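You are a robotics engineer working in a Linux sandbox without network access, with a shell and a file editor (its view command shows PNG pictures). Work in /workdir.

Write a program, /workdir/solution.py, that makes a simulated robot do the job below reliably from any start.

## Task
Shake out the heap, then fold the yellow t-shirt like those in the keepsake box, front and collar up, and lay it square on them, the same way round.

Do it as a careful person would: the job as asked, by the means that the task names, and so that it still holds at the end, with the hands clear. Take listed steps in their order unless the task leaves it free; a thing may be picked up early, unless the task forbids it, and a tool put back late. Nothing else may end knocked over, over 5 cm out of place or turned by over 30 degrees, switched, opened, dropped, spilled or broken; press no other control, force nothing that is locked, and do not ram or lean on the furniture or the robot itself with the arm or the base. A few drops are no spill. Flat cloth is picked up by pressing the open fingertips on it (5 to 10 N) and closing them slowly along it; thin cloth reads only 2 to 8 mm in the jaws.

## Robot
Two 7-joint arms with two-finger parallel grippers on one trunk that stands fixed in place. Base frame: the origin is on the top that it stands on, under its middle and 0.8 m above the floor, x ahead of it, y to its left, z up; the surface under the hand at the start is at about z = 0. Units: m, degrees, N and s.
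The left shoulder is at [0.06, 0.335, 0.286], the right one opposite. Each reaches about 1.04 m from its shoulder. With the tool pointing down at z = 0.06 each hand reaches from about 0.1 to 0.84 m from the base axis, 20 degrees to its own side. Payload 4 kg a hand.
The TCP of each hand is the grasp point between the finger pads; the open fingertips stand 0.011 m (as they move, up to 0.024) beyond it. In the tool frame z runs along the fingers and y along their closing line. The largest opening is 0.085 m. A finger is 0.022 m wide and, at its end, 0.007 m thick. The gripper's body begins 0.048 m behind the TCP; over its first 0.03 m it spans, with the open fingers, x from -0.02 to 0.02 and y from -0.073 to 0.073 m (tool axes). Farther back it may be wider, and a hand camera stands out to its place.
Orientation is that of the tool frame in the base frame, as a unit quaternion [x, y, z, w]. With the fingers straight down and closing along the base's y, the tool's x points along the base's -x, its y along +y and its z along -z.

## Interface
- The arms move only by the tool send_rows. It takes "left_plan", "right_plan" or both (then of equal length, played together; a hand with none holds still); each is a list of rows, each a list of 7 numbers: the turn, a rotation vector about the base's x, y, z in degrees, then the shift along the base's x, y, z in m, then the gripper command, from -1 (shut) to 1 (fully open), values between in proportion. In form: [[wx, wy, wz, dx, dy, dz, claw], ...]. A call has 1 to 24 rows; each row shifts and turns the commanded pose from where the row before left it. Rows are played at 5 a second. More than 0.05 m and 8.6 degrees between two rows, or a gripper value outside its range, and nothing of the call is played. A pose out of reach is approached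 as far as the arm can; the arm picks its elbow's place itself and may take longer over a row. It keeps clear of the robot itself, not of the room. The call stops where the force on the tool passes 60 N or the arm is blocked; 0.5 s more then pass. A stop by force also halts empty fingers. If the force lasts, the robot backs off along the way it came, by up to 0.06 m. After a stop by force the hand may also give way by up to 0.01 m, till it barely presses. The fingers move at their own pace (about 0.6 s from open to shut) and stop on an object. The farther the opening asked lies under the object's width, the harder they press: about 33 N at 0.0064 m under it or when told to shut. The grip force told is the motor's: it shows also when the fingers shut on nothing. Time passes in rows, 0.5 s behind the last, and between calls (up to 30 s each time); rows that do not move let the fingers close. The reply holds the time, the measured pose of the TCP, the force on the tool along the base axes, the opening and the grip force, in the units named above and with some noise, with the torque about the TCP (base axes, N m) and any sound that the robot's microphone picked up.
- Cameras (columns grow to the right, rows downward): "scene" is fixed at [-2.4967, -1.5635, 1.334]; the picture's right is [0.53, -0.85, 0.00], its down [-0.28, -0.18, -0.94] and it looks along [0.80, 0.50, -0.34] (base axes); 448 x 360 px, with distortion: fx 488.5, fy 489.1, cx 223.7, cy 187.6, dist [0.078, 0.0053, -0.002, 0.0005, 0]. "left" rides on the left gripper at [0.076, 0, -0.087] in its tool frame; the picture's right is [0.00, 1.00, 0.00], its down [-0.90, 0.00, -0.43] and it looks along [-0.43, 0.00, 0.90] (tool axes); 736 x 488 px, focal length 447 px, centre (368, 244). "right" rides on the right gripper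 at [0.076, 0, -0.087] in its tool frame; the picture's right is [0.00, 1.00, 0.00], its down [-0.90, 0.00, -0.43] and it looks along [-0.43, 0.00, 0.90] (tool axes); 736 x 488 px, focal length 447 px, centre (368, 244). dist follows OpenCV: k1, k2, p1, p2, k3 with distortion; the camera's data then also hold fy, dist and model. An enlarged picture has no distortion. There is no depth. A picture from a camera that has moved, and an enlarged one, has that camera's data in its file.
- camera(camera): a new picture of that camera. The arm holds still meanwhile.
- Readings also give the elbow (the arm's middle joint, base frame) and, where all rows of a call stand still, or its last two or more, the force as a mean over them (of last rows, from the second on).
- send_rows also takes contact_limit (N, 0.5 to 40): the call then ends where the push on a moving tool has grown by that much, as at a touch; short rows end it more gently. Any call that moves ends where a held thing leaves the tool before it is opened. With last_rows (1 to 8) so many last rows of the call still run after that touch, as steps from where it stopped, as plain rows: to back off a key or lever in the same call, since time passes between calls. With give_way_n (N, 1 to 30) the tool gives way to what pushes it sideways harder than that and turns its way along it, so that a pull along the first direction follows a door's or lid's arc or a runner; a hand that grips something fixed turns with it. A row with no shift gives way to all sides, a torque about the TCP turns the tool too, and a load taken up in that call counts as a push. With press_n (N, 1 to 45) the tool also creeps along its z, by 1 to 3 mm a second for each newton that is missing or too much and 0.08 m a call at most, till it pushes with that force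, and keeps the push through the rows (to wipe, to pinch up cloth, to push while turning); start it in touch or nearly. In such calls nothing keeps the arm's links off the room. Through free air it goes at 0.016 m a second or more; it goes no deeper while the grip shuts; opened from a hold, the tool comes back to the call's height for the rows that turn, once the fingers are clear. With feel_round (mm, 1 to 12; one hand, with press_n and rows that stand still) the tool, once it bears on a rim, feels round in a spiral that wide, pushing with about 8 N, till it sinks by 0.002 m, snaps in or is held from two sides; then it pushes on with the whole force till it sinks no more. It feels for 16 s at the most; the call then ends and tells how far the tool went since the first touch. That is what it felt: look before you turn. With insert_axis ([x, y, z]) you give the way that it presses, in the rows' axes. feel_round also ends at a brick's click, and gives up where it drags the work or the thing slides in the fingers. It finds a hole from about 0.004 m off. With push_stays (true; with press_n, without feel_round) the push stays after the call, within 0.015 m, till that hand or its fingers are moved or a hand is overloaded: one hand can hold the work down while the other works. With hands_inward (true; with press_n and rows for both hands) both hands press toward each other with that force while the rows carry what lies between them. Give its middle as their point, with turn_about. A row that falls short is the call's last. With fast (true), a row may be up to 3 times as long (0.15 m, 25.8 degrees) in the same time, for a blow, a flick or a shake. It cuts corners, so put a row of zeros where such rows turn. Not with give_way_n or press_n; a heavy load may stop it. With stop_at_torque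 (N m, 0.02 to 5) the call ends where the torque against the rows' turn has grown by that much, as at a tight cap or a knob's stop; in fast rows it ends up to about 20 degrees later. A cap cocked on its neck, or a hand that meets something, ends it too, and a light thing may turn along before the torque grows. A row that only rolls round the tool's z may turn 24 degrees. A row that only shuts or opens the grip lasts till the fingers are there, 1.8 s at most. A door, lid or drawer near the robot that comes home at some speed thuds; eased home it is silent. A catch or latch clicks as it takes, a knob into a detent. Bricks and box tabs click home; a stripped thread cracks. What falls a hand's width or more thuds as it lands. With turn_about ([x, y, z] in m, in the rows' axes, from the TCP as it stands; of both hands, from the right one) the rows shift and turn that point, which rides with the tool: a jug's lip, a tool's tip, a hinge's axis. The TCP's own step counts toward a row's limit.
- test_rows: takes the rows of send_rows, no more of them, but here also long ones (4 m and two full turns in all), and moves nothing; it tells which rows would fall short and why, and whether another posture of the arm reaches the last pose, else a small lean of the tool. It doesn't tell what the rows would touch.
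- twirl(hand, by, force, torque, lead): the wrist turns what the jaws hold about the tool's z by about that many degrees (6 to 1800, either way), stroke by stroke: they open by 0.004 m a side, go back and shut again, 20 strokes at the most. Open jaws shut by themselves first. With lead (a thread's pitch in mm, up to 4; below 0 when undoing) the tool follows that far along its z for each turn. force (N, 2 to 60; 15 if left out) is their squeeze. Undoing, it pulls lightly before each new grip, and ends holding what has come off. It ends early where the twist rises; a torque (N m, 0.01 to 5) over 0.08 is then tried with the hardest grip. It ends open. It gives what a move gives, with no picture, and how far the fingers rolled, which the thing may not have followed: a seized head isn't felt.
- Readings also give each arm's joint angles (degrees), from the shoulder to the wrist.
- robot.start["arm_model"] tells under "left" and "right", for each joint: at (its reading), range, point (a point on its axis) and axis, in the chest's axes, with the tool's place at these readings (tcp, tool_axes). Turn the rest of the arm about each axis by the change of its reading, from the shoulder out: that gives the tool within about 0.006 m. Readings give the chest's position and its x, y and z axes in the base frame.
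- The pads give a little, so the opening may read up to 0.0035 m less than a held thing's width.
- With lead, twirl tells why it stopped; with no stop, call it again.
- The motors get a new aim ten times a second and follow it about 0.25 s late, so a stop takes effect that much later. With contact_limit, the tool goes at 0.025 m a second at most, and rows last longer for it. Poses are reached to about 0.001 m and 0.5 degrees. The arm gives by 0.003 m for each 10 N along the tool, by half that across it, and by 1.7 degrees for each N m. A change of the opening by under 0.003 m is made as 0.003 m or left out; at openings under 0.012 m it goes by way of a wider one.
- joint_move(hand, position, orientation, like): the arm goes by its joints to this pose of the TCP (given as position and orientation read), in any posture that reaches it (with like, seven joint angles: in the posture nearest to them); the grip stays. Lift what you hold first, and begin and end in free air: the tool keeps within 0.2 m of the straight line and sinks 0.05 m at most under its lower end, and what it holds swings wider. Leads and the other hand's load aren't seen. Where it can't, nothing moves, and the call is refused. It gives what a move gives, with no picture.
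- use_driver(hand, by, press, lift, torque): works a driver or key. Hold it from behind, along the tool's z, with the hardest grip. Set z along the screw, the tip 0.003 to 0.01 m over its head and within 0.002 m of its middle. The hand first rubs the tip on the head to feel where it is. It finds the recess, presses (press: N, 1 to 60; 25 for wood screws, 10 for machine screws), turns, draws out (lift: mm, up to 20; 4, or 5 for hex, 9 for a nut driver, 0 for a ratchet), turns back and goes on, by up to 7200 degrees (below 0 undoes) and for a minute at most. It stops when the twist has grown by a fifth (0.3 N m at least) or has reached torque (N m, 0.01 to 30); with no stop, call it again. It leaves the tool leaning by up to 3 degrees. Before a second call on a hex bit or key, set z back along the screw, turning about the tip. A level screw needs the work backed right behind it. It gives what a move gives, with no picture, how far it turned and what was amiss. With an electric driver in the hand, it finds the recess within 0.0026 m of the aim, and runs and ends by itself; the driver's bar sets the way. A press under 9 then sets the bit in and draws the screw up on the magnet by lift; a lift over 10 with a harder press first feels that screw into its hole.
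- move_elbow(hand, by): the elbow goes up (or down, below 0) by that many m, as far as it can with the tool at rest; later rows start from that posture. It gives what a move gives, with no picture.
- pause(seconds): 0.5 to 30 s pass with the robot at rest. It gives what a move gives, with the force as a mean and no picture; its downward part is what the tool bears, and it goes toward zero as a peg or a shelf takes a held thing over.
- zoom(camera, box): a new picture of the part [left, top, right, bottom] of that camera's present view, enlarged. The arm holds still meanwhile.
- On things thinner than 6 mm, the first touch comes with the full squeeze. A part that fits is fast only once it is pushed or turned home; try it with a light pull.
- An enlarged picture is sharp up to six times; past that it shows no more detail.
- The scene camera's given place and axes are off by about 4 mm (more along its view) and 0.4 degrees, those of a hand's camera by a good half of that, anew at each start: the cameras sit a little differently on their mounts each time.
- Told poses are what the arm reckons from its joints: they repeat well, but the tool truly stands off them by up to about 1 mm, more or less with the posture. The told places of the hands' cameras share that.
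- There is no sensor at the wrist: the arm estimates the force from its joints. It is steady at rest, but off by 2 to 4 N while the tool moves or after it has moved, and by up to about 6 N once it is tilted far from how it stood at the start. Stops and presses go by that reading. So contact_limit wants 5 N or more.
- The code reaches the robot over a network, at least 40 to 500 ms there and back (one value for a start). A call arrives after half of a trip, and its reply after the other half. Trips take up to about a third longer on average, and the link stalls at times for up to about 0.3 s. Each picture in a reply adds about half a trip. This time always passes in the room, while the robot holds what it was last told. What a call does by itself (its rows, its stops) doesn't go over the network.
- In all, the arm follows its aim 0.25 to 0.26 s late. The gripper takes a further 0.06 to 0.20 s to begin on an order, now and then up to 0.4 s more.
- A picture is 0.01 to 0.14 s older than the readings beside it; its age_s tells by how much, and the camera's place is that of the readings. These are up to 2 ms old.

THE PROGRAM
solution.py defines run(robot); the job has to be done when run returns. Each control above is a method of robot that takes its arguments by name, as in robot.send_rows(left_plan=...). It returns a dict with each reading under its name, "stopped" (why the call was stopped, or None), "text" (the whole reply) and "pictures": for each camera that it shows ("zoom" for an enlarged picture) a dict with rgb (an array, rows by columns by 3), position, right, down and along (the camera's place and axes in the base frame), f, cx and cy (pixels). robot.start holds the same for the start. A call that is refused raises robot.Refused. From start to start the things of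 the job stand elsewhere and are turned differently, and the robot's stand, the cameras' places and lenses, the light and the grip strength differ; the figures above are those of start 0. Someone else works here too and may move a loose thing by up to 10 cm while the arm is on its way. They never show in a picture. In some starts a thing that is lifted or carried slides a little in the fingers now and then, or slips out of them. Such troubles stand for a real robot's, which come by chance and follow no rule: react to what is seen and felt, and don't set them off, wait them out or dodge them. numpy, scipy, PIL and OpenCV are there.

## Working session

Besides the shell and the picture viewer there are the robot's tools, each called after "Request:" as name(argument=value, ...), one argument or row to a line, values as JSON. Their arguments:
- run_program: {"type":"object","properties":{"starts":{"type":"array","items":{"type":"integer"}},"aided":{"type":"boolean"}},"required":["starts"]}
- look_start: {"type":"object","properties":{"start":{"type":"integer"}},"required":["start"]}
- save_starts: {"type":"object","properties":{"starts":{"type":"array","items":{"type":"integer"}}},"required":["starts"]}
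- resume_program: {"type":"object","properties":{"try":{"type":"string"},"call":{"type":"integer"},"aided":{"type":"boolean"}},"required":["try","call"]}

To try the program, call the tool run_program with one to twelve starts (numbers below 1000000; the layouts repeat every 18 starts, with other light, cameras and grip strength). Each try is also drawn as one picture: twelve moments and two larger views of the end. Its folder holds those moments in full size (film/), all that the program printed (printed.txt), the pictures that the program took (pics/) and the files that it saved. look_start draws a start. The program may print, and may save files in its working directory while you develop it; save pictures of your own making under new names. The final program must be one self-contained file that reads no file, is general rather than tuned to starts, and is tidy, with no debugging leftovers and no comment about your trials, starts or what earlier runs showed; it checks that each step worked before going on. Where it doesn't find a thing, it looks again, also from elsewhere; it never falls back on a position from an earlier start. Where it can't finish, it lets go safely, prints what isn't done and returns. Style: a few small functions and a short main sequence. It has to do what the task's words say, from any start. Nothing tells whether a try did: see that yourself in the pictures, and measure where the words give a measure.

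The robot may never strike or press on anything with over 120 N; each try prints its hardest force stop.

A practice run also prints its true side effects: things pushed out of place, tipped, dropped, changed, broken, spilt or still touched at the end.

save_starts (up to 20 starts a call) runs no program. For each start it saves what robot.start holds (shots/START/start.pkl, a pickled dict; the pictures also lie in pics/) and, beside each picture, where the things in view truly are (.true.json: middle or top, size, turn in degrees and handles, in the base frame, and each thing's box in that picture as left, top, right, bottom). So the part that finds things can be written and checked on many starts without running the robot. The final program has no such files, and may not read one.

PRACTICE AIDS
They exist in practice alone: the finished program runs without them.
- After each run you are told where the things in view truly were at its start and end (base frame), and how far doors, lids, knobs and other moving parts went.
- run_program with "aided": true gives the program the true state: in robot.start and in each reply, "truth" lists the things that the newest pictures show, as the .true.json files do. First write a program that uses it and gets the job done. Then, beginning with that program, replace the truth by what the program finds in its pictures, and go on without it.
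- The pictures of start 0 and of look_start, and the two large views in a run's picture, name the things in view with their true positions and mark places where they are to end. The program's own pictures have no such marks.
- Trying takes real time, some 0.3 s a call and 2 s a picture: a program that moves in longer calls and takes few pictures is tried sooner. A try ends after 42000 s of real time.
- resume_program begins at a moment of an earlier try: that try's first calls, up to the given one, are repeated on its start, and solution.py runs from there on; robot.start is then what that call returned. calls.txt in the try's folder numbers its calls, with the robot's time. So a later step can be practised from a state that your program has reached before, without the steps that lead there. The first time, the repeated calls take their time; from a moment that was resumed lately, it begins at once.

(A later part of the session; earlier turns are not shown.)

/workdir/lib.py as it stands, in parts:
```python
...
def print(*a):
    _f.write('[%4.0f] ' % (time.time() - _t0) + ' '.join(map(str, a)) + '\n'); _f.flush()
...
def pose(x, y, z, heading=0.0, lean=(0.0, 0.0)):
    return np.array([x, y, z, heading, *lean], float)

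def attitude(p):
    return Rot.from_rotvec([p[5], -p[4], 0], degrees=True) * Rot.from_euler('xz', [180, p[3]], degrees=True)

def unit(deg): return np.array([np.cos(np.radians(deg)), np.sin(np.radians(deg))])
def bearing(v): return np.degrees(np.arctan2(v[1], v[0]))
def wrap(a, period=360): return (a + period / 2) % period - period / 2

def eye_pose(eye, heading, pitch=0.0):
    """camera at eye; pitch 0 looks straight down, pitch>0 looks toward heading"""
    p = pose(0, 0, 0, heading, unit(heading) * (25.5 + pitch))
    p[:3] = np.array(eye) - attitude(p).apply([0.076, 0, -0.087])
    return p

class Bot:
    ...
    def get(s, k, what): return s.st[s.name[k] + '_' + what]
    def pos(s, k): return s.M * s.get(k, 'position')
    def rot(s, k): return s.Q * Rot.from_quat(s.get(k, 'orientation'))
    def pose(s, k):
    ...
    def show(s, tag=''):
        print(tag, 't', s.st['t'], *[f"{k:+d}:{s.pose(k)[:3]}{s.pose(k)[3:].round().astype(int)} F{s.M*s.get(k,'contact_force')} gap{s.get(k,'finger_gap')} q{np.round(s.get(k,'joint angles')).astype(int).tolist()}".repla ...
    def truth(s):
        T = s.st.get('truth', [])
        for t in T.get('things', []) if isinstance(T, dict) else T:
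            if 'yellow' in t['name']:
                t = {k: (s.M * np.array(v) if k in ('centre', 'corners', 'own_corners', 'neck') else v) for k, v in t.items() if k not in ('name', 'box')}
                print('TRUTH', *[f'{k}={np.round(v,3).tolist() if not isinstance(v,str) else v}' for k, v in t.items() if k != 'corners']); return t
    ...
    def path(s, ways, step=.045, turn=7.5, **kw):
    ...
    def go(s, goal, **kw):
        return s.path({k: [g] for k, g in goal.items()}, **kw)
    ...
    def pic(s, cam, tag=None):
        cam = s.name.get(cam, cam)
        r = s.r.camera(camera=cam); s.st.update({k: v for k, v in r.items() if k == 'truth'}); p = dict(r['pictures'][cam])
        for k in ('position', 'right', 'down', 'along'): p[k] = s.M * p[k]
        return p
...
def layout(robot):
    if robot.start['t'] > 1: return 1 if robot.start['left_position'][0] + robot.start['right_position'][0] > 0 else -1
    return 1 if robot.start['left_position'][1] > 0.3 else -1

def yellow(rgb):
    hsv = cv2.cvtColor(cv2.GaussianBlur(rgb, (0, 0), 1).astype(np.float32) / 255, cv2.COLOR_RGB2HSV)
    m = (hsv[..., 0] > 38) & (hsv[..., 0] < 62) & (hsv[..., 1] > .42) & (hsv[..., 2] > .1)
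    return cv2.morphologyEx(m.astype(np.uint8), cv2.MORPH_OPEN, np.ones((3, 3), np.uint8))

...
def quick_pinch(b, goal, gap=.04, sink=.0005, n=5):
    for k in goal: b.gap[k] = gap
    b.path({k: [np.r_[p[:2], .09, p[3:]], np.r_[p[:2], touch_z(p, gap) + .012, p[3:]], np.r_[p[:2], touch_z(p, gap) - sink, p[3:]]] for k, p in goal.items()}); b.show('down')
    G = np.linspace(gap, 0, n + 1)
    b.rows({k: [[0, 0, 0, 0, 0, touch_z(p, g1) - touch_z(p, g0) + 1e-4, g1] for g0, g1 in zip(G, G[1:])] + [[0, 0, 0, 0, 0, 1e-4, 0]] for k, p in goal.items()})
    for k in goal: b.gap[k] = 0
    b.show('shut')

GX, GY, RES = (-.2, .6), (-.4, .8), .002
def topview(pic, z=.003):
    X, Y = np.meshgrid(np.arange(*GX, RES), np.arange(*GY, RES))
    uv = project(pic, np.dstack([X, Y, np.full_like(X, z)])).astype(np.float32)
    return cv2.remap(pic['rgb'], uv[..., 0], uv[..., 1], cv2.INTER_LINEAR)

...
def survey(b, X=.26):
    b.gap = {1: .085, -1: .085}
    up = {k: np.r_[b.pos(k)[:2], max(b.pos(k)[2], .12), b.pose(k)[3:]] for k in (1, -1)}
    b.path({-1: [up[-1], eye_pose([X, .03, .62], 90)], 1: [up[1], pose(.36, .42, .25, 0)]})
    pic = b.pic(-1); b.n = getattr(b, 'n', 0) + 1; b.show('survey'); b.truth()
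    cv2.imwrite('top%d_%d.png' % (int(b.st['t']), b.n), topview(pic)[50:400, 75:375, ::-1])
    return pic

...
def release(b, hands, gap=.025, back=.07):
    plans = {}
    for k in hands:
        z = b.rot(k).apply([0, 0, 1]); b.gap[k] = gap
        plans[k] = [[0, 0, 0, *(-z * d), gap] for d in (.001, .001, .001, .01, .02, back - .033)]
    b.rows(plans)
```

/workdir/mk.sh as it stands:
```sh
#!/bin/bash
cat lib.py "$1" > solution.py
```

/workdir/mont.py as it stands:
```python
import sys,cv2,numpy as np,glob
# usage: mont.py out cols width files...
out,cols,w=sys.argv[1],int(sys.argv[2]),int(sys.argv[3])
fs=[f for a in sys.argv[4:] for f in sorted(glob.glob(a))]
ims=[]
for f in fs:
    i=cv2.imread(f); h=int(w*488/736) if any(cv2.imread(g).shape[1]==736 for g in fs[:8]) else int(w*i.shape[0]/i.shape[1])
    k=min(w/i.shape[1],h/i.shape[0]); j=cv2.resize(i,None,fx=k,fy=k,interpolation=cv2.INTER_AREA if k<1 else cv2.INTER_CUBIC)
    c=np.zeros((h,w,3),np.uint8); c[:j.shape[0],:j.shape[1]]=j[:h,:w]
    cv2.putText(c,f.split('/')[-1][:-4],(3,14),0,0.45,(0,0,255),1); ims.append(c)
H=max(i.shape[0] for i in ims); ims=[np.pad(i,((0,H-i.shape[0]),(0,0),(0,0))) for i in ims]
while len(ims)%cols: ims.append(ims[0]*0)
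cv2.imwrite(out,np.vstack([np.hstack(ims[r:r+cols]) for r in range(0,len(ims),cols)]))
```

View /workdir/my/a.png

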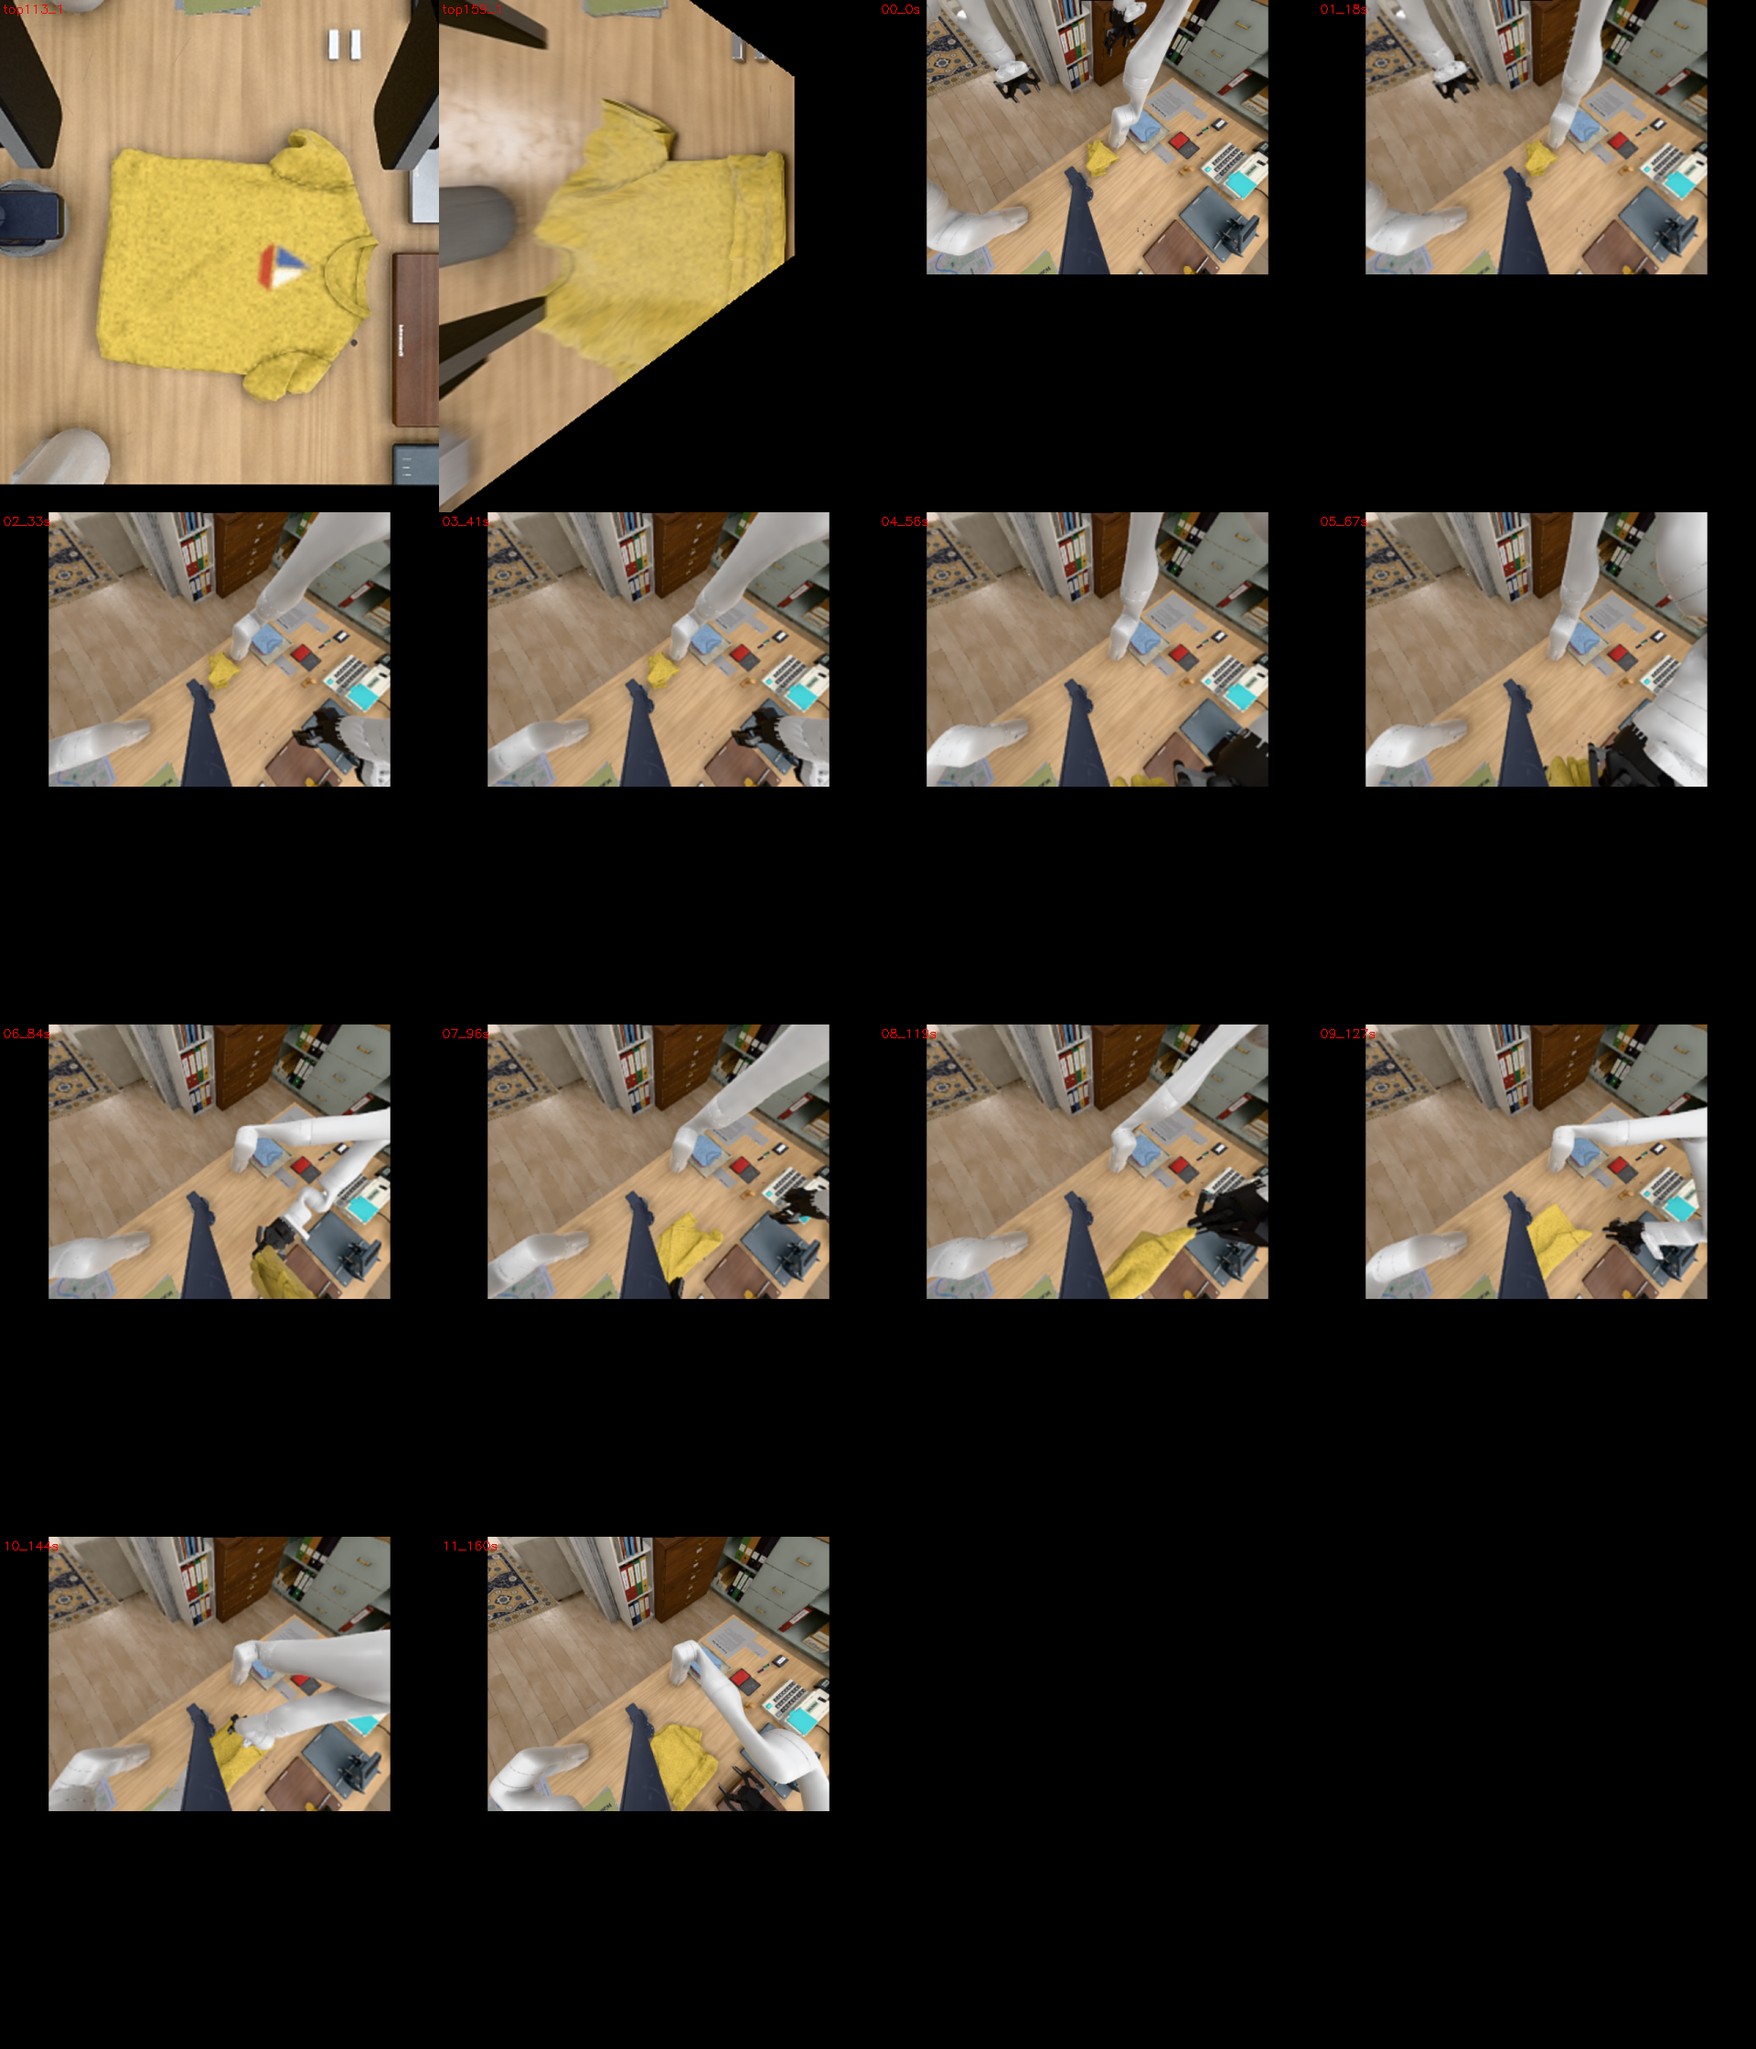

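```bash
cd /workdir
python3 - <<'E'
import cv2,numpy as np,json
def load(f,M):
    j=json.load(open(f[:-4]+'.json')); p={k:(np.array(v)*M if k in('position','right','down','along') else v) for k,v in j.items()}; p['rgb']=cv2.imread(f); return p
p=load('runs/009_start9/pics/068_right.png',1)
X,Y=np.meshgrid(np.arange(.05,.5,.0007),np.arange(-.18,.28,.0007))
d=np.dstack([X,Y,X*0+.003])-p['position']; w=d@p['along']
im=cv2.remap(p['rgb'],(p['cx']+p['f']*(d@p['right'])/w).astype('f'),(p['cy']+p['f']*(d@p['down'])/w).astype('f'),cv2.INTER_CUBIC)
for x in np.arange(.1,.5,.05): cv2.line(im,(int((x-.05)/.0007),0),(int((x-.05)/.0007),8),(0,0,0)); cv2.putText(im,'%.2f'%x,(int((x-.05)/.0007)-14,22),0,.4,(0,0,0))
for y in np.arange(-.15,.28,.05): cv2.line(im,(0,int((y+.18)/.0007)),(8,int((y+.18)/.0007)),(0,0,0)); cv2.putText(im,'%.2f'%y,(10,int((y+.18)/.0007)+4),0,.4,(0,0,0))
a=cv2.resize(cv2.imread('runs/009_start9/pics/060_left.png'),(490,325)); c=cv2.resize(cv2.imread('runs/009_start9/pics/056_left.png'),(490,325))
r=np.zeros((im.shape[0],490,3),np.uint8); r[:325]=a; r[330:655]=c
cv2.imwrite('my/a.png',np.hstack([im,r]))
E
```

```text
(no output)
```

View /workdir/my/a.png

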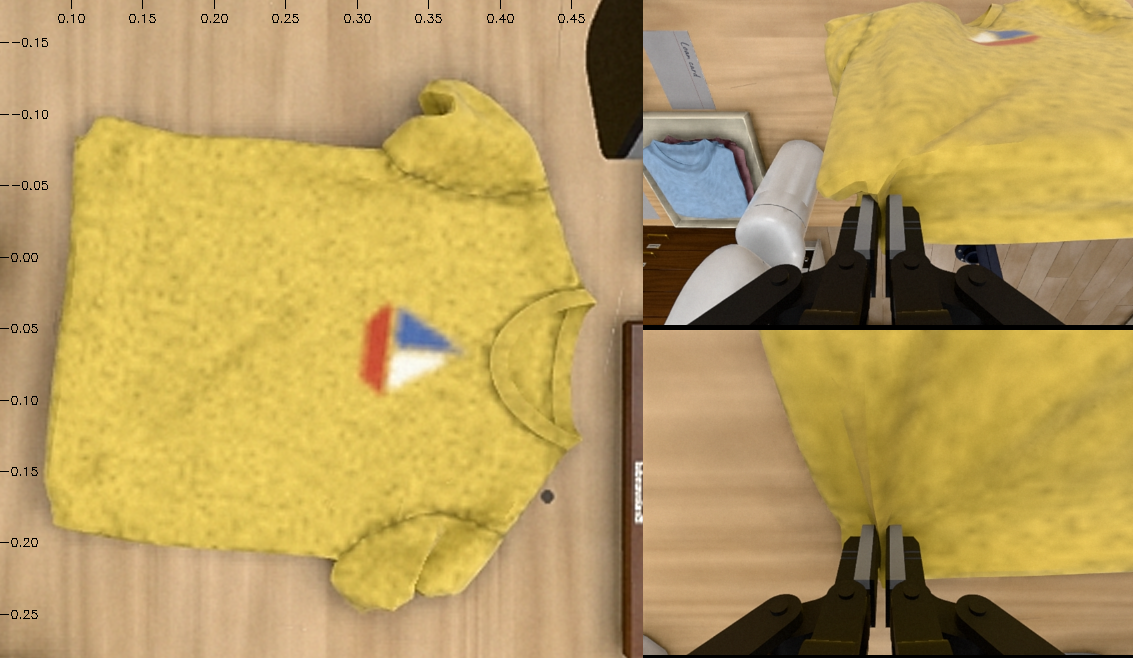

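```bash
cd /workdir && python3 - <<'E'
import json,glob,pickle,numpy as np
seen={}
for s in range(18):
    st=pickle.load(open(f'shots/{s}/start.pkl','rb')); a=1 if st['left_position'][1]>.3 else -1
    for f in glob.glob(f'shots/{s}/**/*.true.json',recursive=True):
        d=json.load(open(f)); T=d['things'] if isinstance(d,dict) else d
        for t in T:
            if any(w in t['name'] for w in('emboss','stapler','punch')):
                k=(a,t['name'],)
                v=str({q:(np.round(np.array(t[q])*[a,a,1],3).tolist() if q in('centre','handles','pivot') else t[q]) for q in t if q in('centre','size','handles','pivot','foot_top_z')})
                seen.setdefault(k,{}).setdefault(v,[]).append(s)
for k in sorted(seen):
    for v,ss in list(seen[k].items())[:2]: print(k,v,sorted(set(ss)))
m=st['arm_model']['left']; print(m['range'])
E
python3 mont.py my/a.png 2 600 'runs/010_start15/pics/073_right.png' 'runs/008_start15/pics/034_right.png'
```

```text
(1, 'booklet stapler lever') {'centre': [0.67, -0.08, 0.102], 'handles': [[0.64, -0.08, 0.153]], 'pivot': [0.707, -0.08, 0.058]} [5]
(1, 'embossing press lever') {'centre': [0.676, 0.16, 0.118], 'handles': [[0.641, 0.16, 0.175]], 'pivot': [0.728, 0.16, 0.058]} [5, 12]
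(1, 'hole punch') {'centre': [0.647, 0.42, 0.034], 'size': [0.235, 0.215, 0.068], 'foot_top_z': [0.0, 0.068]} [4]
(1, 'hole punch') {'centre': [0.597, 0.47, 0.034], 'size': [0.235, 0.215, 0.068], 'foot_top_z': [0.0, 0.068]} [10]
(1, 'hole punch lever') {'centre': [0.688, 0.42, 0.114], 'handles': [[0.648, 0.42, 0.168]], 'pivot': [0.728, 0.42, 0.058]} [0, 4, 5]
(1, 'hole punch lever') {'centre': [0.638, 0.47, 0.114], 'handles': [[0.598, 0.47, 0.168]], 'pivot': [0.678, 0.47, 0.058]} [10]
[[-175.0, 175.0], [-126.0, 126.0], [-175.0, 175.0], [2.0, 145.0], [-175.0, 175.0], [-117.0, 117.0], [-175.0, 175.0]]
```

View /workdir/runs/010_start15/film.png

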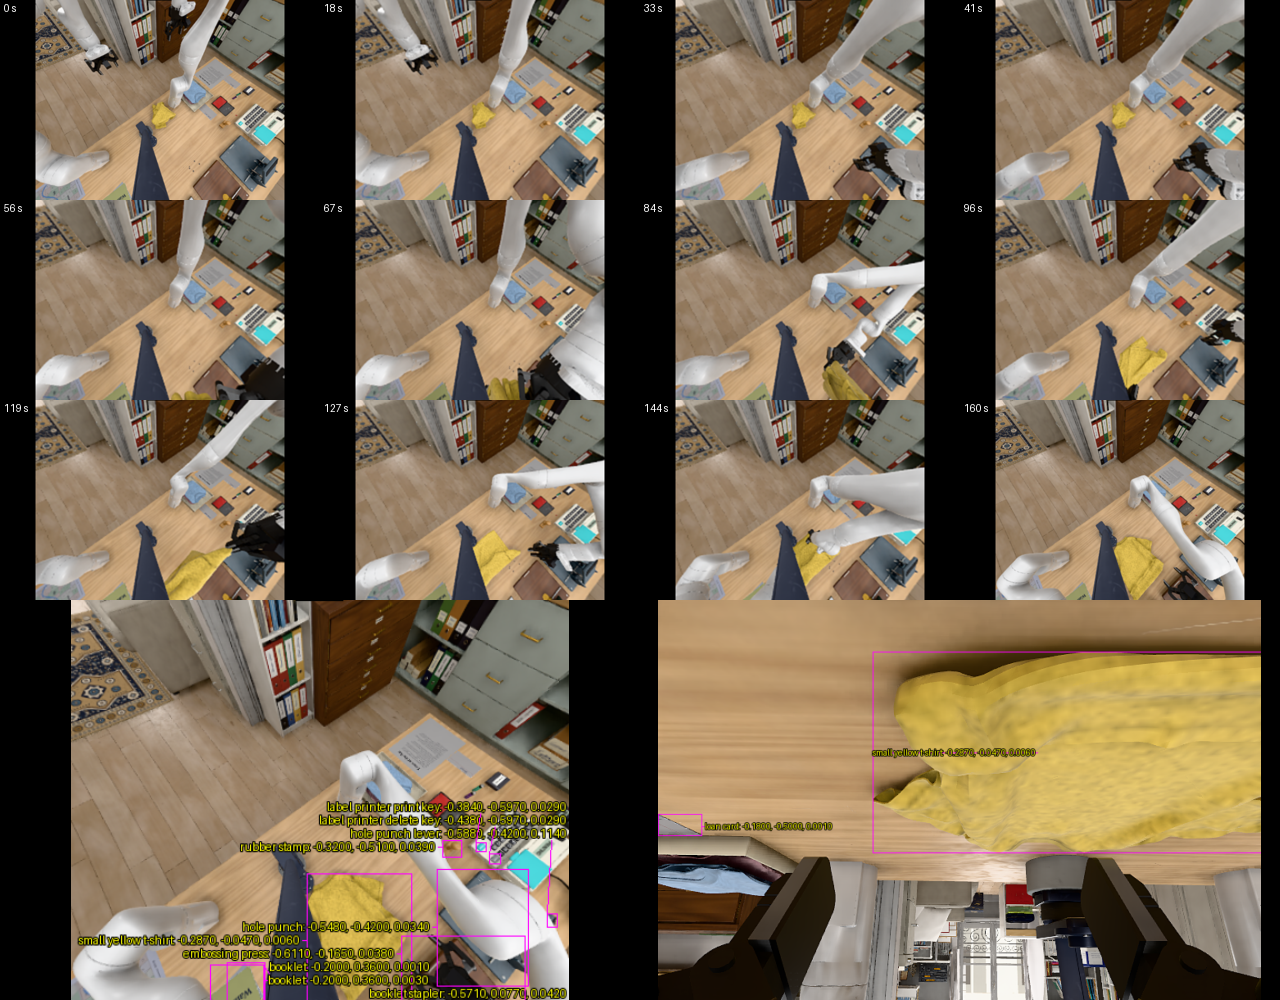

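```bash
cd /workdir
cat >> lib.py <<'E'

def tip(p, reach=.02):
    q = p.copy(); q[:3] -= reach * attitude(p).apply([0, 0, 1]); return q

def cloth(pic, z=.003):
    m = yellow(topview(pic, z)); n, lab, st, _ = cv2.connectedComponentsWithStats(m)
    v, u = np.nonzero(lab == 1 + np.argmax(st[1:, 4]))
    return np.c_[GX[0] + u * RES, GY[0] + v * RES]

def frame(P, depth=.17):
    """hem centre, along, across, half width"""
    a = np.array([1.0, 0])
    for _ in range(3):
        u = P @ a; Q = P[u < np.percentile(u, .5) + depth]
        ang = wrap(cv2.minAreaRect((Q * 1000).astype(np.float32))[2], 90); a = unit(ang)
    c = np.array([-a[1], a[0]]); u, v = Q @ a, Q @ c
    lo, hi = np.percentile(v, [1, 99]); pad = (hi - lo) * .01
    return a * (np.percentile(u, 1) - .002) + c * (lo + hi) / 2, a, c, (hi - lo) / 2 + pad

def pinch_tips(b, goal, gap=.03, sink=0.):
    g = {k: tip(p, .0235) for k, p in goal.items()}
    b.go({k: np.r_[p[:2], .13, p[3:]] for k, p in g.items()})
    quick_pinch(b, g, gap, sink, 3)
E
cat > e7.py <<'E'
def side_fold(b, s, P, F, big):
    o, a, c, hw = F; u, v = (P - o) @ a, (P - o) @ c * s
    zone = u > .17; top = v[zone].max(); us = u[zone][v[zone] > top - .008].mean()
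    print('sleeve', us, top)
    pts = {s: (.10, hw - .003, .080), -s: (us, top - .005, .087)}
    head = {s: bearing(c * s) if big else bearing(-c * s), -s: bearing(c * s)}
    def at(k, vv, z, lean): return pose(*(o + a * pts[k][0] + c * s * vv), z, head[k], c * s * lean)
    l0 = {s: 5, -s: -20}; l1 = {s: 68 if big else 42, -s: 50}
    if big: b.go({s: pose(.3, .2 * s, .2, 0)})
    pinch_tips(b, {k: at(k, pts[k][1], 0, l0[k]) for k in pts}); b.pic(s)
    ways = {k: [] for k in pts}
    for t in np.linspace(0, 1, 7)[1:]:
        for k, (_, v0, f) in pts.items():
            v1 = 2 * f - v0 + .02; w = (1 - np.cos(np.pi * t)) / 2
            ways[k].append(tip(at(k, v0 + (v1 - v0) * w, .004 + .018 * t + np.sin(np.pi * t) * .65 * (v0 - f), l0[k] + (l1[k] - l0[k]) * t)))
    b.path(ways, step=.03); b.show('folded'); b.pic(s)
    release(b, [1, -1], .02, .05)
    b.go({k: np.r_[b.pos(k)[:2] + [0, .08 * k], .16, b.pose(k)[3], 0, 0] for k in pts})

def run(robot):
    b = Bot(robot, layout(robot)); b.show('resume')
    P = cloth(b.pic(-1)); F = frame(P); print('frame', F)
    side_fold(b, 1, P, F, True)
    survey(b)
    side_fold(b, -1, P, F, False)
    P = cloth(survey(b)); o, a, c, hw = frame(P, .12); L = np.percentile((P - o) @ a, 99.9); print('strip', o, a, hw, L)
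    def at(k, u, z, lean, v=hw - .02): return pose(*(o + a * u + c * k * v), z, bearing(a), a * lean - c * k * 5)
    pinch_tips(b, {k: at(k, .005, 0, -14) for k in (1, -1)}); b.pic(1)
    uf = L - .195; u1 = 2 * uf - .03
    b.path({k: [tip(at(k, .005 + (u1 - .005) * (1 - np.cos(np.pi * t)) / 2, .004 + .03 * t + np.sin(np.pi * t) * .11, -14 + 0 * t)) for t in np.linspace(0, 1, 9)[1:]] for k in (1, -1)}, step=.03)
    b.show('hem folded'); b.pic(1)
    release(b, [1, -1], .02, .08)
    P = cloth(survey(b), .01); o, a, c, hw = frame(P, .12); L = np.percentile((P - o) @ a, 99.9); print('packet', o, a, hw, L)
    b.go({-1: pose(.3, -.25, .3, 30)})
    g = pose(*(o + a * .012), 0, bearing(-c))
    pinch_tips(b, {1: g}, .05); b.pic(1)
    b.path({1: [tip(pose(*(o + a * u), z, bearing(-c))) for u, z in ((.03, .05), (.1, .14), (.15, .22), (.15, .32))]}, step=.03); b.truth()
    b.go({-1: pose(.2, -.2, .22, 60, (0, 70))}); b.pic(-1)
    pile = np.array([.029, .526])
    way = [pose(.36, .3, .32, -20), pose(.27, .5, .32, 60), pose(pile[0] + .11, pile[1], .27, 90, (10, 0))]
    b.path({1: [tip(p) for p in way]}, step=.03, turn=6); b.show('over'); b.pic(1); b.truth()
    way = [pose(pile[0] + x, pile[1], z, 90, (l, 0)) for x, z, l in ((.075, .24, 15), (0, .175, 35), (-.06, .11, 50), (-.092, .065, 60))]
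    b.path({1: [tip(p) for p in way]}, step=.02); b.show('laid'); b.pic(1)
    release(b, [1], .025, .07)
    b.gap[1] = .085
    b.path({1: [b.pose(1) + [0, 0, .1, 0, 0, 0], eye_pose([pile[0], pile[1] + .02, .42], 90)]}); b.pic(1); b.show('end'); b.truth()
E
./mk.sh e7.py; tail -3 runs/009_start9/calls.txt
```

```text
47 109.0 s send_rows
48 113.2 s send_rows
49 113.3 s camera
```

```bash
cd /workdir && sed -i 's/eye_pose(\[pile\[0\], pile\[1\] + .02, .42\], 90)/pose(pile[0], pile[1] + .07, .3, 90)/' e7.py && ./mk.sh e7.py && python3 -c "import ast;ast.parse(open('solution.py').read())"
```

```text
(no output)
```

Request:
resume_program(
  try="009_start9",
  call=48,
  aided=true,
)

```text
start 9: the program ran to its end; ended at 206 s after 47 calls; force stops 0; side effects: none; picture: runs/011_start9/film.png
truly, at the start (base frame, m): small yellow t-shirt middle [0.079, 0.144, 0.023], its own corners (two of the hem, then the upper outer ends) [[0.162, 0.183, 0.002], [0.08, 0.224, 0.015], [0.006, 0.217, 0.011], [0.136, 0.052, 0.001]], the middle of its top edge [-0.033, 0.153, 0.015], 24% lying open; label printer print key middle [0.434, 0.597, 0.029], slid to -0.0 (shut 0.0, open 0.003); label printer z key middle [0.434, 0.651, 0.029], slid to -0.0 (shut 0.0, open 0.003); label printer r key middle [0.461, 0.628, 0.029], slid to -0.0 (shut 0.0, open 0.003); label printer q key middle [0.461, 0.651, 0.029], slid to -0.0 (shut 0.0, open 0.003); label printer y key middle [0.434, 0.673, 0.029], slid to -0.0 (shut 0.0, open 0.003); label printer p key middle [0.461, 0.673, 0.029], slid to -0.0 (shut 0.0, open 0.003); label printer i key middle [0.488, 0.628, 0.029], slid to -0.0 (shut 0.0, open 0.003); label printer delete key middle [0.488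, 0.597, 0.029], slid to -0.0 (shut 0.0, open 0.003); label printer h key middle [0.488, 0.651, 0.029], slid to -0.0 (shut 0.0, open 0.003); label printer x key middle [0.434, 0.696, 0.029], slid to -0.0 (shut 0.0, open 0.003); label printer g key middle [0.488, 0.673, 0.029], slid to -0.0 (shut 0.0, open 0.003); label printer o key middle [0.461, 0.696, 0.029], slid to -0.0 (shut 0.0, open 0.003); tape lid middle [0.555, 0.634, 0.053], turned to -0.0 degrees (shut 0.0, open 105.0); label printer w key middle [0.434, 0.718, 0.029], slid to -0.0 (shut 0.0, open 0.003); label printer f key middle [0.488, 0.696, 0.029], slid to -0.0 (shut 0.0, open 0.003)
truly, at the end (base frame, m): small yellow t-shirt middle [0.168, 0.497, 0.034], its own corners (two of the hem, then the upper outer ends) [[0.038, 0.441, 0.06], [0.082, 0.457, 0.065], [0.283, 0.509, 0.013], [0.205, 0.482, 0.006]], the middle of its top edge [0.328, 0.476, 0.01], 39% lying open; folded blue t-shirt middle [0.029, 0.526, 0.034], turned -89.0 degrees; booklet middle [0.25, -0.36, 0.003], turned -97.0 degrees; booklet middle [0.25, -0.36, 0.001], turned -86.0 degrees; folded pink t-shirt middle [0.024, 0.519, 0.014], turned -91.0 degrees; staple strip middle [0.41, -0.24, 0.003], turned 90.0 degrees; keepsake box middle [0.028, 0.52, 0.012], turned -90.0 degrees; staple strip middle [0.44, -0.24, 0.003], turned 90.0 degrees; ink pad middle [0.27, 0.63, 0.008], turned -90.0 degrees; lease middle [0.0, 0.83, 0.0], its own corners [[0.105, 0.979, 0.0], [-0.105, 0.978, 0.0], [-0.105, 0.681, 0.0], [0.105, 0.682, 0.0]], 100% lying open; box tag middle [0.25, -0.51, 0.001], turned -86.0 degrees; rechargeable battery middle [0.28, 0.75, 0.025], turned 90.0 degrees; eyelet press lever middle [0.594, -0.32, 0.13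], turned to -0.0 degrees (shut 0.0, open 48.0); rechargeable battery middle [0.28, 0.8, 0.025], turned 90.0 degrees; receipt middle [0.17, 0.88, 0.001], turned -180.0 degrees; box tag middle [0.25, -0.585, 0.001], turned -95.0 degrees
truly, parts that move: label printer print key slides from 0 (shut) to 3 (open) mm: -0 at the start, -0 to -0 on the way, -0 at the end; label printer z key slides from 0 (shut) to 3 (open) mm: -0 at the start, -0 to -0 on the way, -0 at the end; label printer r key slides from 0 (shut) to 3 (open) mm: -0 at the start, -0 to -0 on the way, -0 at the end; label printer q key slides from 0 (shut) to 3 (open) mm: -0 at the start, -0 to -0 on the way, -0 at the end; label printer y key slides from 0 (shut) to 3 (open) mm: -0 at the start, -0 to -0 on the way, -0 at the end; label printer p key slides from 0 (shut) to 3 (open) mm: -0 at the start, -0 to -0 on the way, -0 at the end; label printer i key slides from 0 (shut) to 3 (open) mm: -0 at the start, -0 to -0 on the way, -0 at the end; label printer delete key slides from 0 (shut) to 3 (open) mm: -0 at the start, -0 to -0 on the way, -0 at the end
```

```bash
cd /workdir; d=$(ls -d runs/* | tail -1); cut -c1-250 $d/log.txt; ls $d $d/pics | grep png | tr '\n' ' '
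```

```text
[ 202] resume t 113.2 +1:[0.361 0.419 0.249][0 0 0] F[-0.1 1.7 0.8] gap0.0851 q[30, 6, 51, 114, -5, 63, 23] -1:[ 0.261 -0.002 0.508][90 0 25] F[-0.6 0.  2.4] gap0.0851 q[-37, 16, -106, 76, 6, 85, 24]
[ 203] frame (array([0.089, 0.049]), array([0.997, 0.077]), array([-0.077,  0.997]), np.float64(0.1461344411069458))
[ 203] sleeve 0.23631254549202285 0.18177070195749315
[ 209] down t 120.0 +1:[0.247 0.199 0.166][40 0 3] F[-0.4 1.5 0.5] gap0.0305 q[60, 3, 23, 135, 2, 44, -78] -1:[0.275 0.072 0.399][91 1 13] F[-0.8 0.  2.1] gap0.0297 q[12, 24, -72, 77, 21, 82, 11]
[ 211] shut t 122.2 +1:[0.247 0.199 0.167][40 0 3] F[0.5 1.4 1. ] gap0.0 q[60, 2, 23, 135, 2, 45, -78] -1:[0.275 0.072 0.399][91 1 13] F[-0.2 0.3 2.1] gap0.0 q[12, 24, -72, 77, 21, 82, 11]
[ 212] folded t 123.2 +1:[0.242 0.198 0.157][45 0 3] F[0.4 1.6 1.3] gap0.0 q[60, 4, 22, 136, 2, 43, -84] -1:[0.277 0.078 0.386][91 0 11] F[-0.6 0.2 1.2] gap0.0 q[15, 26, -70, 77, 23, 82, 10]
[ 219] survey t 130.6 +1:[0.36 0.421 0.251][ 0 -1 0] F[ 0.5 2.5 -0.4] gap0.0851 q[32, 6, 55, 114, -5, 64, 24] -1:[ 0.26 -0.001 0.509][90 0 26] F[-0.8 0.7 2.8] gap0.0851 q[-37, 17, -108, 77, 7, 84, 22]
[ 219] TRUTH centre=[0.28, 0.062, 0.005] top_z=0.036 own_corners=[[0.114, 0.17, 0.001], [0.119, -0.081, 0.002], [0.366, -0.114, 0.001], [0.334, 0.201, 0.001]] lies_open=0.87 neck=[0.456, 0.077, 0.002]
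[ 219] sleeve 0.2637380856284793 0.19480910766725246
[ 227] down t 137.3 +1:[ 0.367 -0.128 0.026][-85 -2 20] F[-1.8 0.5 2.3] gap0.0297 q[52, 65, -21, 57, 26, 81, 12] -1:[ 0.2  -0.083 0.026][94 0 -5] F[ 0. -0.1 10.9] gap0.0305 q[35, 40, -38, 132, 55, 31, -24]
[ 290] shut t 144.2 +1:[ 0.367 -0.127 0.027][-85 -2 20] F[-0.9 2.2 0. ] gap0.0039 q[52, 65, -21, 57, 26, 81, 12] -1:[ 0.2  -0.083 0.027][95 1 -4] F[-0.2 -0.4 6.3] gap0.0025 q[35, 40, -38, 132, 55, 31, -24]
[ 326] folded t 147.4 +1:[0.351 0.081 0.036][-86  4 -50] F[0.5 1.8 2.8] gap0.0039 q[-29, 65, -44, 138, 43, -17, 51] -1:[0.191 0.033 0.036][ 94  3 -42] F[-0.4 -0.8 -0.3] gap0.0025 q[61, 66, -35, 75, 34, 93, -10]
[ 378] survey t 155.3 +1:[0.36 0.42 0.249][0 0 0] F[2. 1.6 0.1] gap0.0851 q[-59, 9, -47, 112, 7, 63, 9] -1:[ 0.261 -0.001 0.509][90 0 25] F[-0.3 0.5 2.6] gap0.0851 q[-40, 13, -104, 76, 1, 84, 28]
[ 378] TRUTH centre=[0.275, 0.086, 0.007] top_z=0.041 own_corners=[[0.114, 0.17, 0.001], [0.158, -0.062, 0.01], [0.343, 0.073, 0.029], [0.334, 0.201, 0.001]] lies_open=0.66 neck=[0.45, 0.068, 0.002]
[ 378] strip [0.082 0.073] [1. 0.] 0.12919319999999995 0.372
[ 383] down t 160.5 +1:[0.14 0.223 0.15 ][ 0 -12 -4] F[-0.5 0.9 -1.1] gap0.0305 q[-59, -10, -76, 145, -22, 50, 0] -1:[ 0.103 -0.036 0.133][ 6 -14  6] F[0.8 0. 0.3] gap0.03 q[-71, -25, -119, 130, -47, 53, -10]
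[ 385] shut t 162.6 +1:[0.14 0.223 0.15 ][ 0 -12 -4] F[-0.4 1. -0.9] gap0.0 q[-59, -10, -76, 145, -22, 50, 0] -1:[ 0.103 -0.036 0.134][ 6 -13  6] F[0.6 0.2 0.8] gap0.0 q[-70, -25, -118, 130, -47, 53, -10]
[ 387] hem folded t 163.6 +1:[0.139 0.222 0.149][ 0 -12 -4] F[0.5 2. 0. ] gap0.0 q[-56, -7, -77, 145, -20, 48, -5] -1:[ 0.103 -0.036 0.118][ 4 -13  6] F[-0.1 0.1 1.2] gap0.0 q[-73, -28, -120, 131, -50, 52, -8]
[ 394] survey t 170.3 +1:[0.36 0.42 0.249][ 0 -1 0] F[ 0.  1.6 -0.2] gap0.0851 q[-45, 7, -32, 112, 4, 63, 12] -1:[ 0.26 -0.   0.509][90 0 25] F[0.5 0.2 2.2] gap0.0851 q[-38, 16, -106, 76, 5, 84, 24]
[ 394] TRUTH centre=[0.275, 0.086, 0.007] top_z=0.041 own_corners=[[0.114, 0.17, 0.001], [0.158, -0.062, 0.01], [0.343, 0.073, 0.029], [0.334, 0.201, 0.001]] lies_open=0.66 neck=[0.45, 0.068, 0.002]
[ 394] packet [0.084 0.073] [1. 0.] 0.12749999999999997 0.36765400000000226
[ 406] down t 178.9 +1:[0.098 0.072 0.023][-90  0  0] F[1.7 1.4 8. ] gap0.0515 q[-80, -34, -148, 141, -65, 19, 80] -1:[ 0.3 -0.25 0.3 ][30 0 0] F[-0.6 -0.3 1.8] gap0.0851 q[-78, 17, -113, 112, 16, 75, -10]
[ 421] shut t 180.6 +1:[0.097 0.073 0.027][-90  0  0] F[2.1 1.1 7.7] gap0.0025 q[-78, -34, -146, 141, -63, 20, 78] -1:[ 0.3 -0.25 0.3 ][30 0 0] F[-0.6 -0.3 1.8] gap0.0851 q[-78, 17, -113, 112, 16, 75, -10]
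[ 453] TRUTH centre=[0.244, 0.072, 0.103] top_z=0.333 own_corners=[[0.193, 0.072, 0.238], [0.189, 0.063, 0.181], [0.313, 0.032, 0.017], [0.213, 0.143, 0.014]] lies_open=0.24 neck=[0.334, 0.051, 0.002]
[ 539] over t 196.9 +1:[0.136 0.525 0.29 ][90 10 0] F[1. 2.9 1.2] gap0.0025 q[-162, 42, -128, 121, 27, 79, -65] -1:[ 0.214 -0.208 0.231][56 0 60] F[-0.4 1.5 2.8] gap0.0851 q[-95, 59, -91, 145, -2, 40, 59]
[ 541] TRUTH centre=[0.215, 0.49, 0.076] top_z=0.282 own_corners=[[0.167, 0.477, 0.187], [0.184, 0.483, 0.145], [0.309, 0.491, 0.008], [0.207, 0.48, 0.004]] lies_open=0.23 neck=[0.344, 0.455, 0.005]
[ 579] laid t 200.8 +1:[-0.045 0.527 0.124][90 50 0] F[-1.7 2.8 -0.1] gap0.0025 q[-175, 121, -138, 116, 50, 117, -47] -1:[ 0.214 -0.208 0.231][56 0 60] F[-0.4 1.5 2.9] gap0.0851 q[-95, 59, -91, 145, -2, 40, 59]
[ 614] end t 205.6 +1:[0.029 0.596 0.3 ][90 0 0] F[0.2 1.1 0.6] gap0.0851 q[-151, 57, -126, 111, 44, 106, -68] -1:[ 0.214 -0.208 0.231][56 0 60] F[-0.3 1.4 2.9] gap0.0851 q[-95, 59, -91, 145, -2, 40, 59]
[ 614] TRUTH centre=[0.168, 0.497, 0.034] top_z=0.086 own_corners=[[0.038, 0.441, 0.06], [0.082, 0.457, 0.065], [0.283, 0.509, 0.013], [0.205, 0.482, 0.006]] lies_open=0.39 neck=[0.328, 0.476, 0.01]
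film.png top130_1.png top155_2.png top170_3.png 069_right.png 075_left.png 077_left.png 082_right.png 088_right.png 090_right.png 095_right.png 099_left.png 102_left.png 105_right.png 111_left.png 115_right.png 119_left.png 121_left.png 125_left.png 
```

```bash
cd /workdir && python3 - <<'E'
import cv2,numpy as np
d='runs/011_start9/'
a=cv2.imread(d+'top155_2.png')[50:310,0:260]; a=cv2.resize(a,(600,600),interpolation=cv2.INTER_CUBIC)
b=[cv2.resize(cv2.imread(d+'pics/'+n),(452,300)) for n in('088_right.png','090_right.png')]
cv2.imwrite('my/a.png',np.hstack([a,np.vstack(b)]))
E
cat runs/011_start9/calls.txt | sed -n 49,58p
```

```text
49 113.3 s camera
50 116.1 s send_rows
51 118.7 s send_rows
52 120.0 s send_rows
53 122.2 s send_rows
54 122.3 s camera
55 123.2 s send_rows
56 123.4 s camera
57 125.3 s send_rows
58 127.5 s send_rows
```

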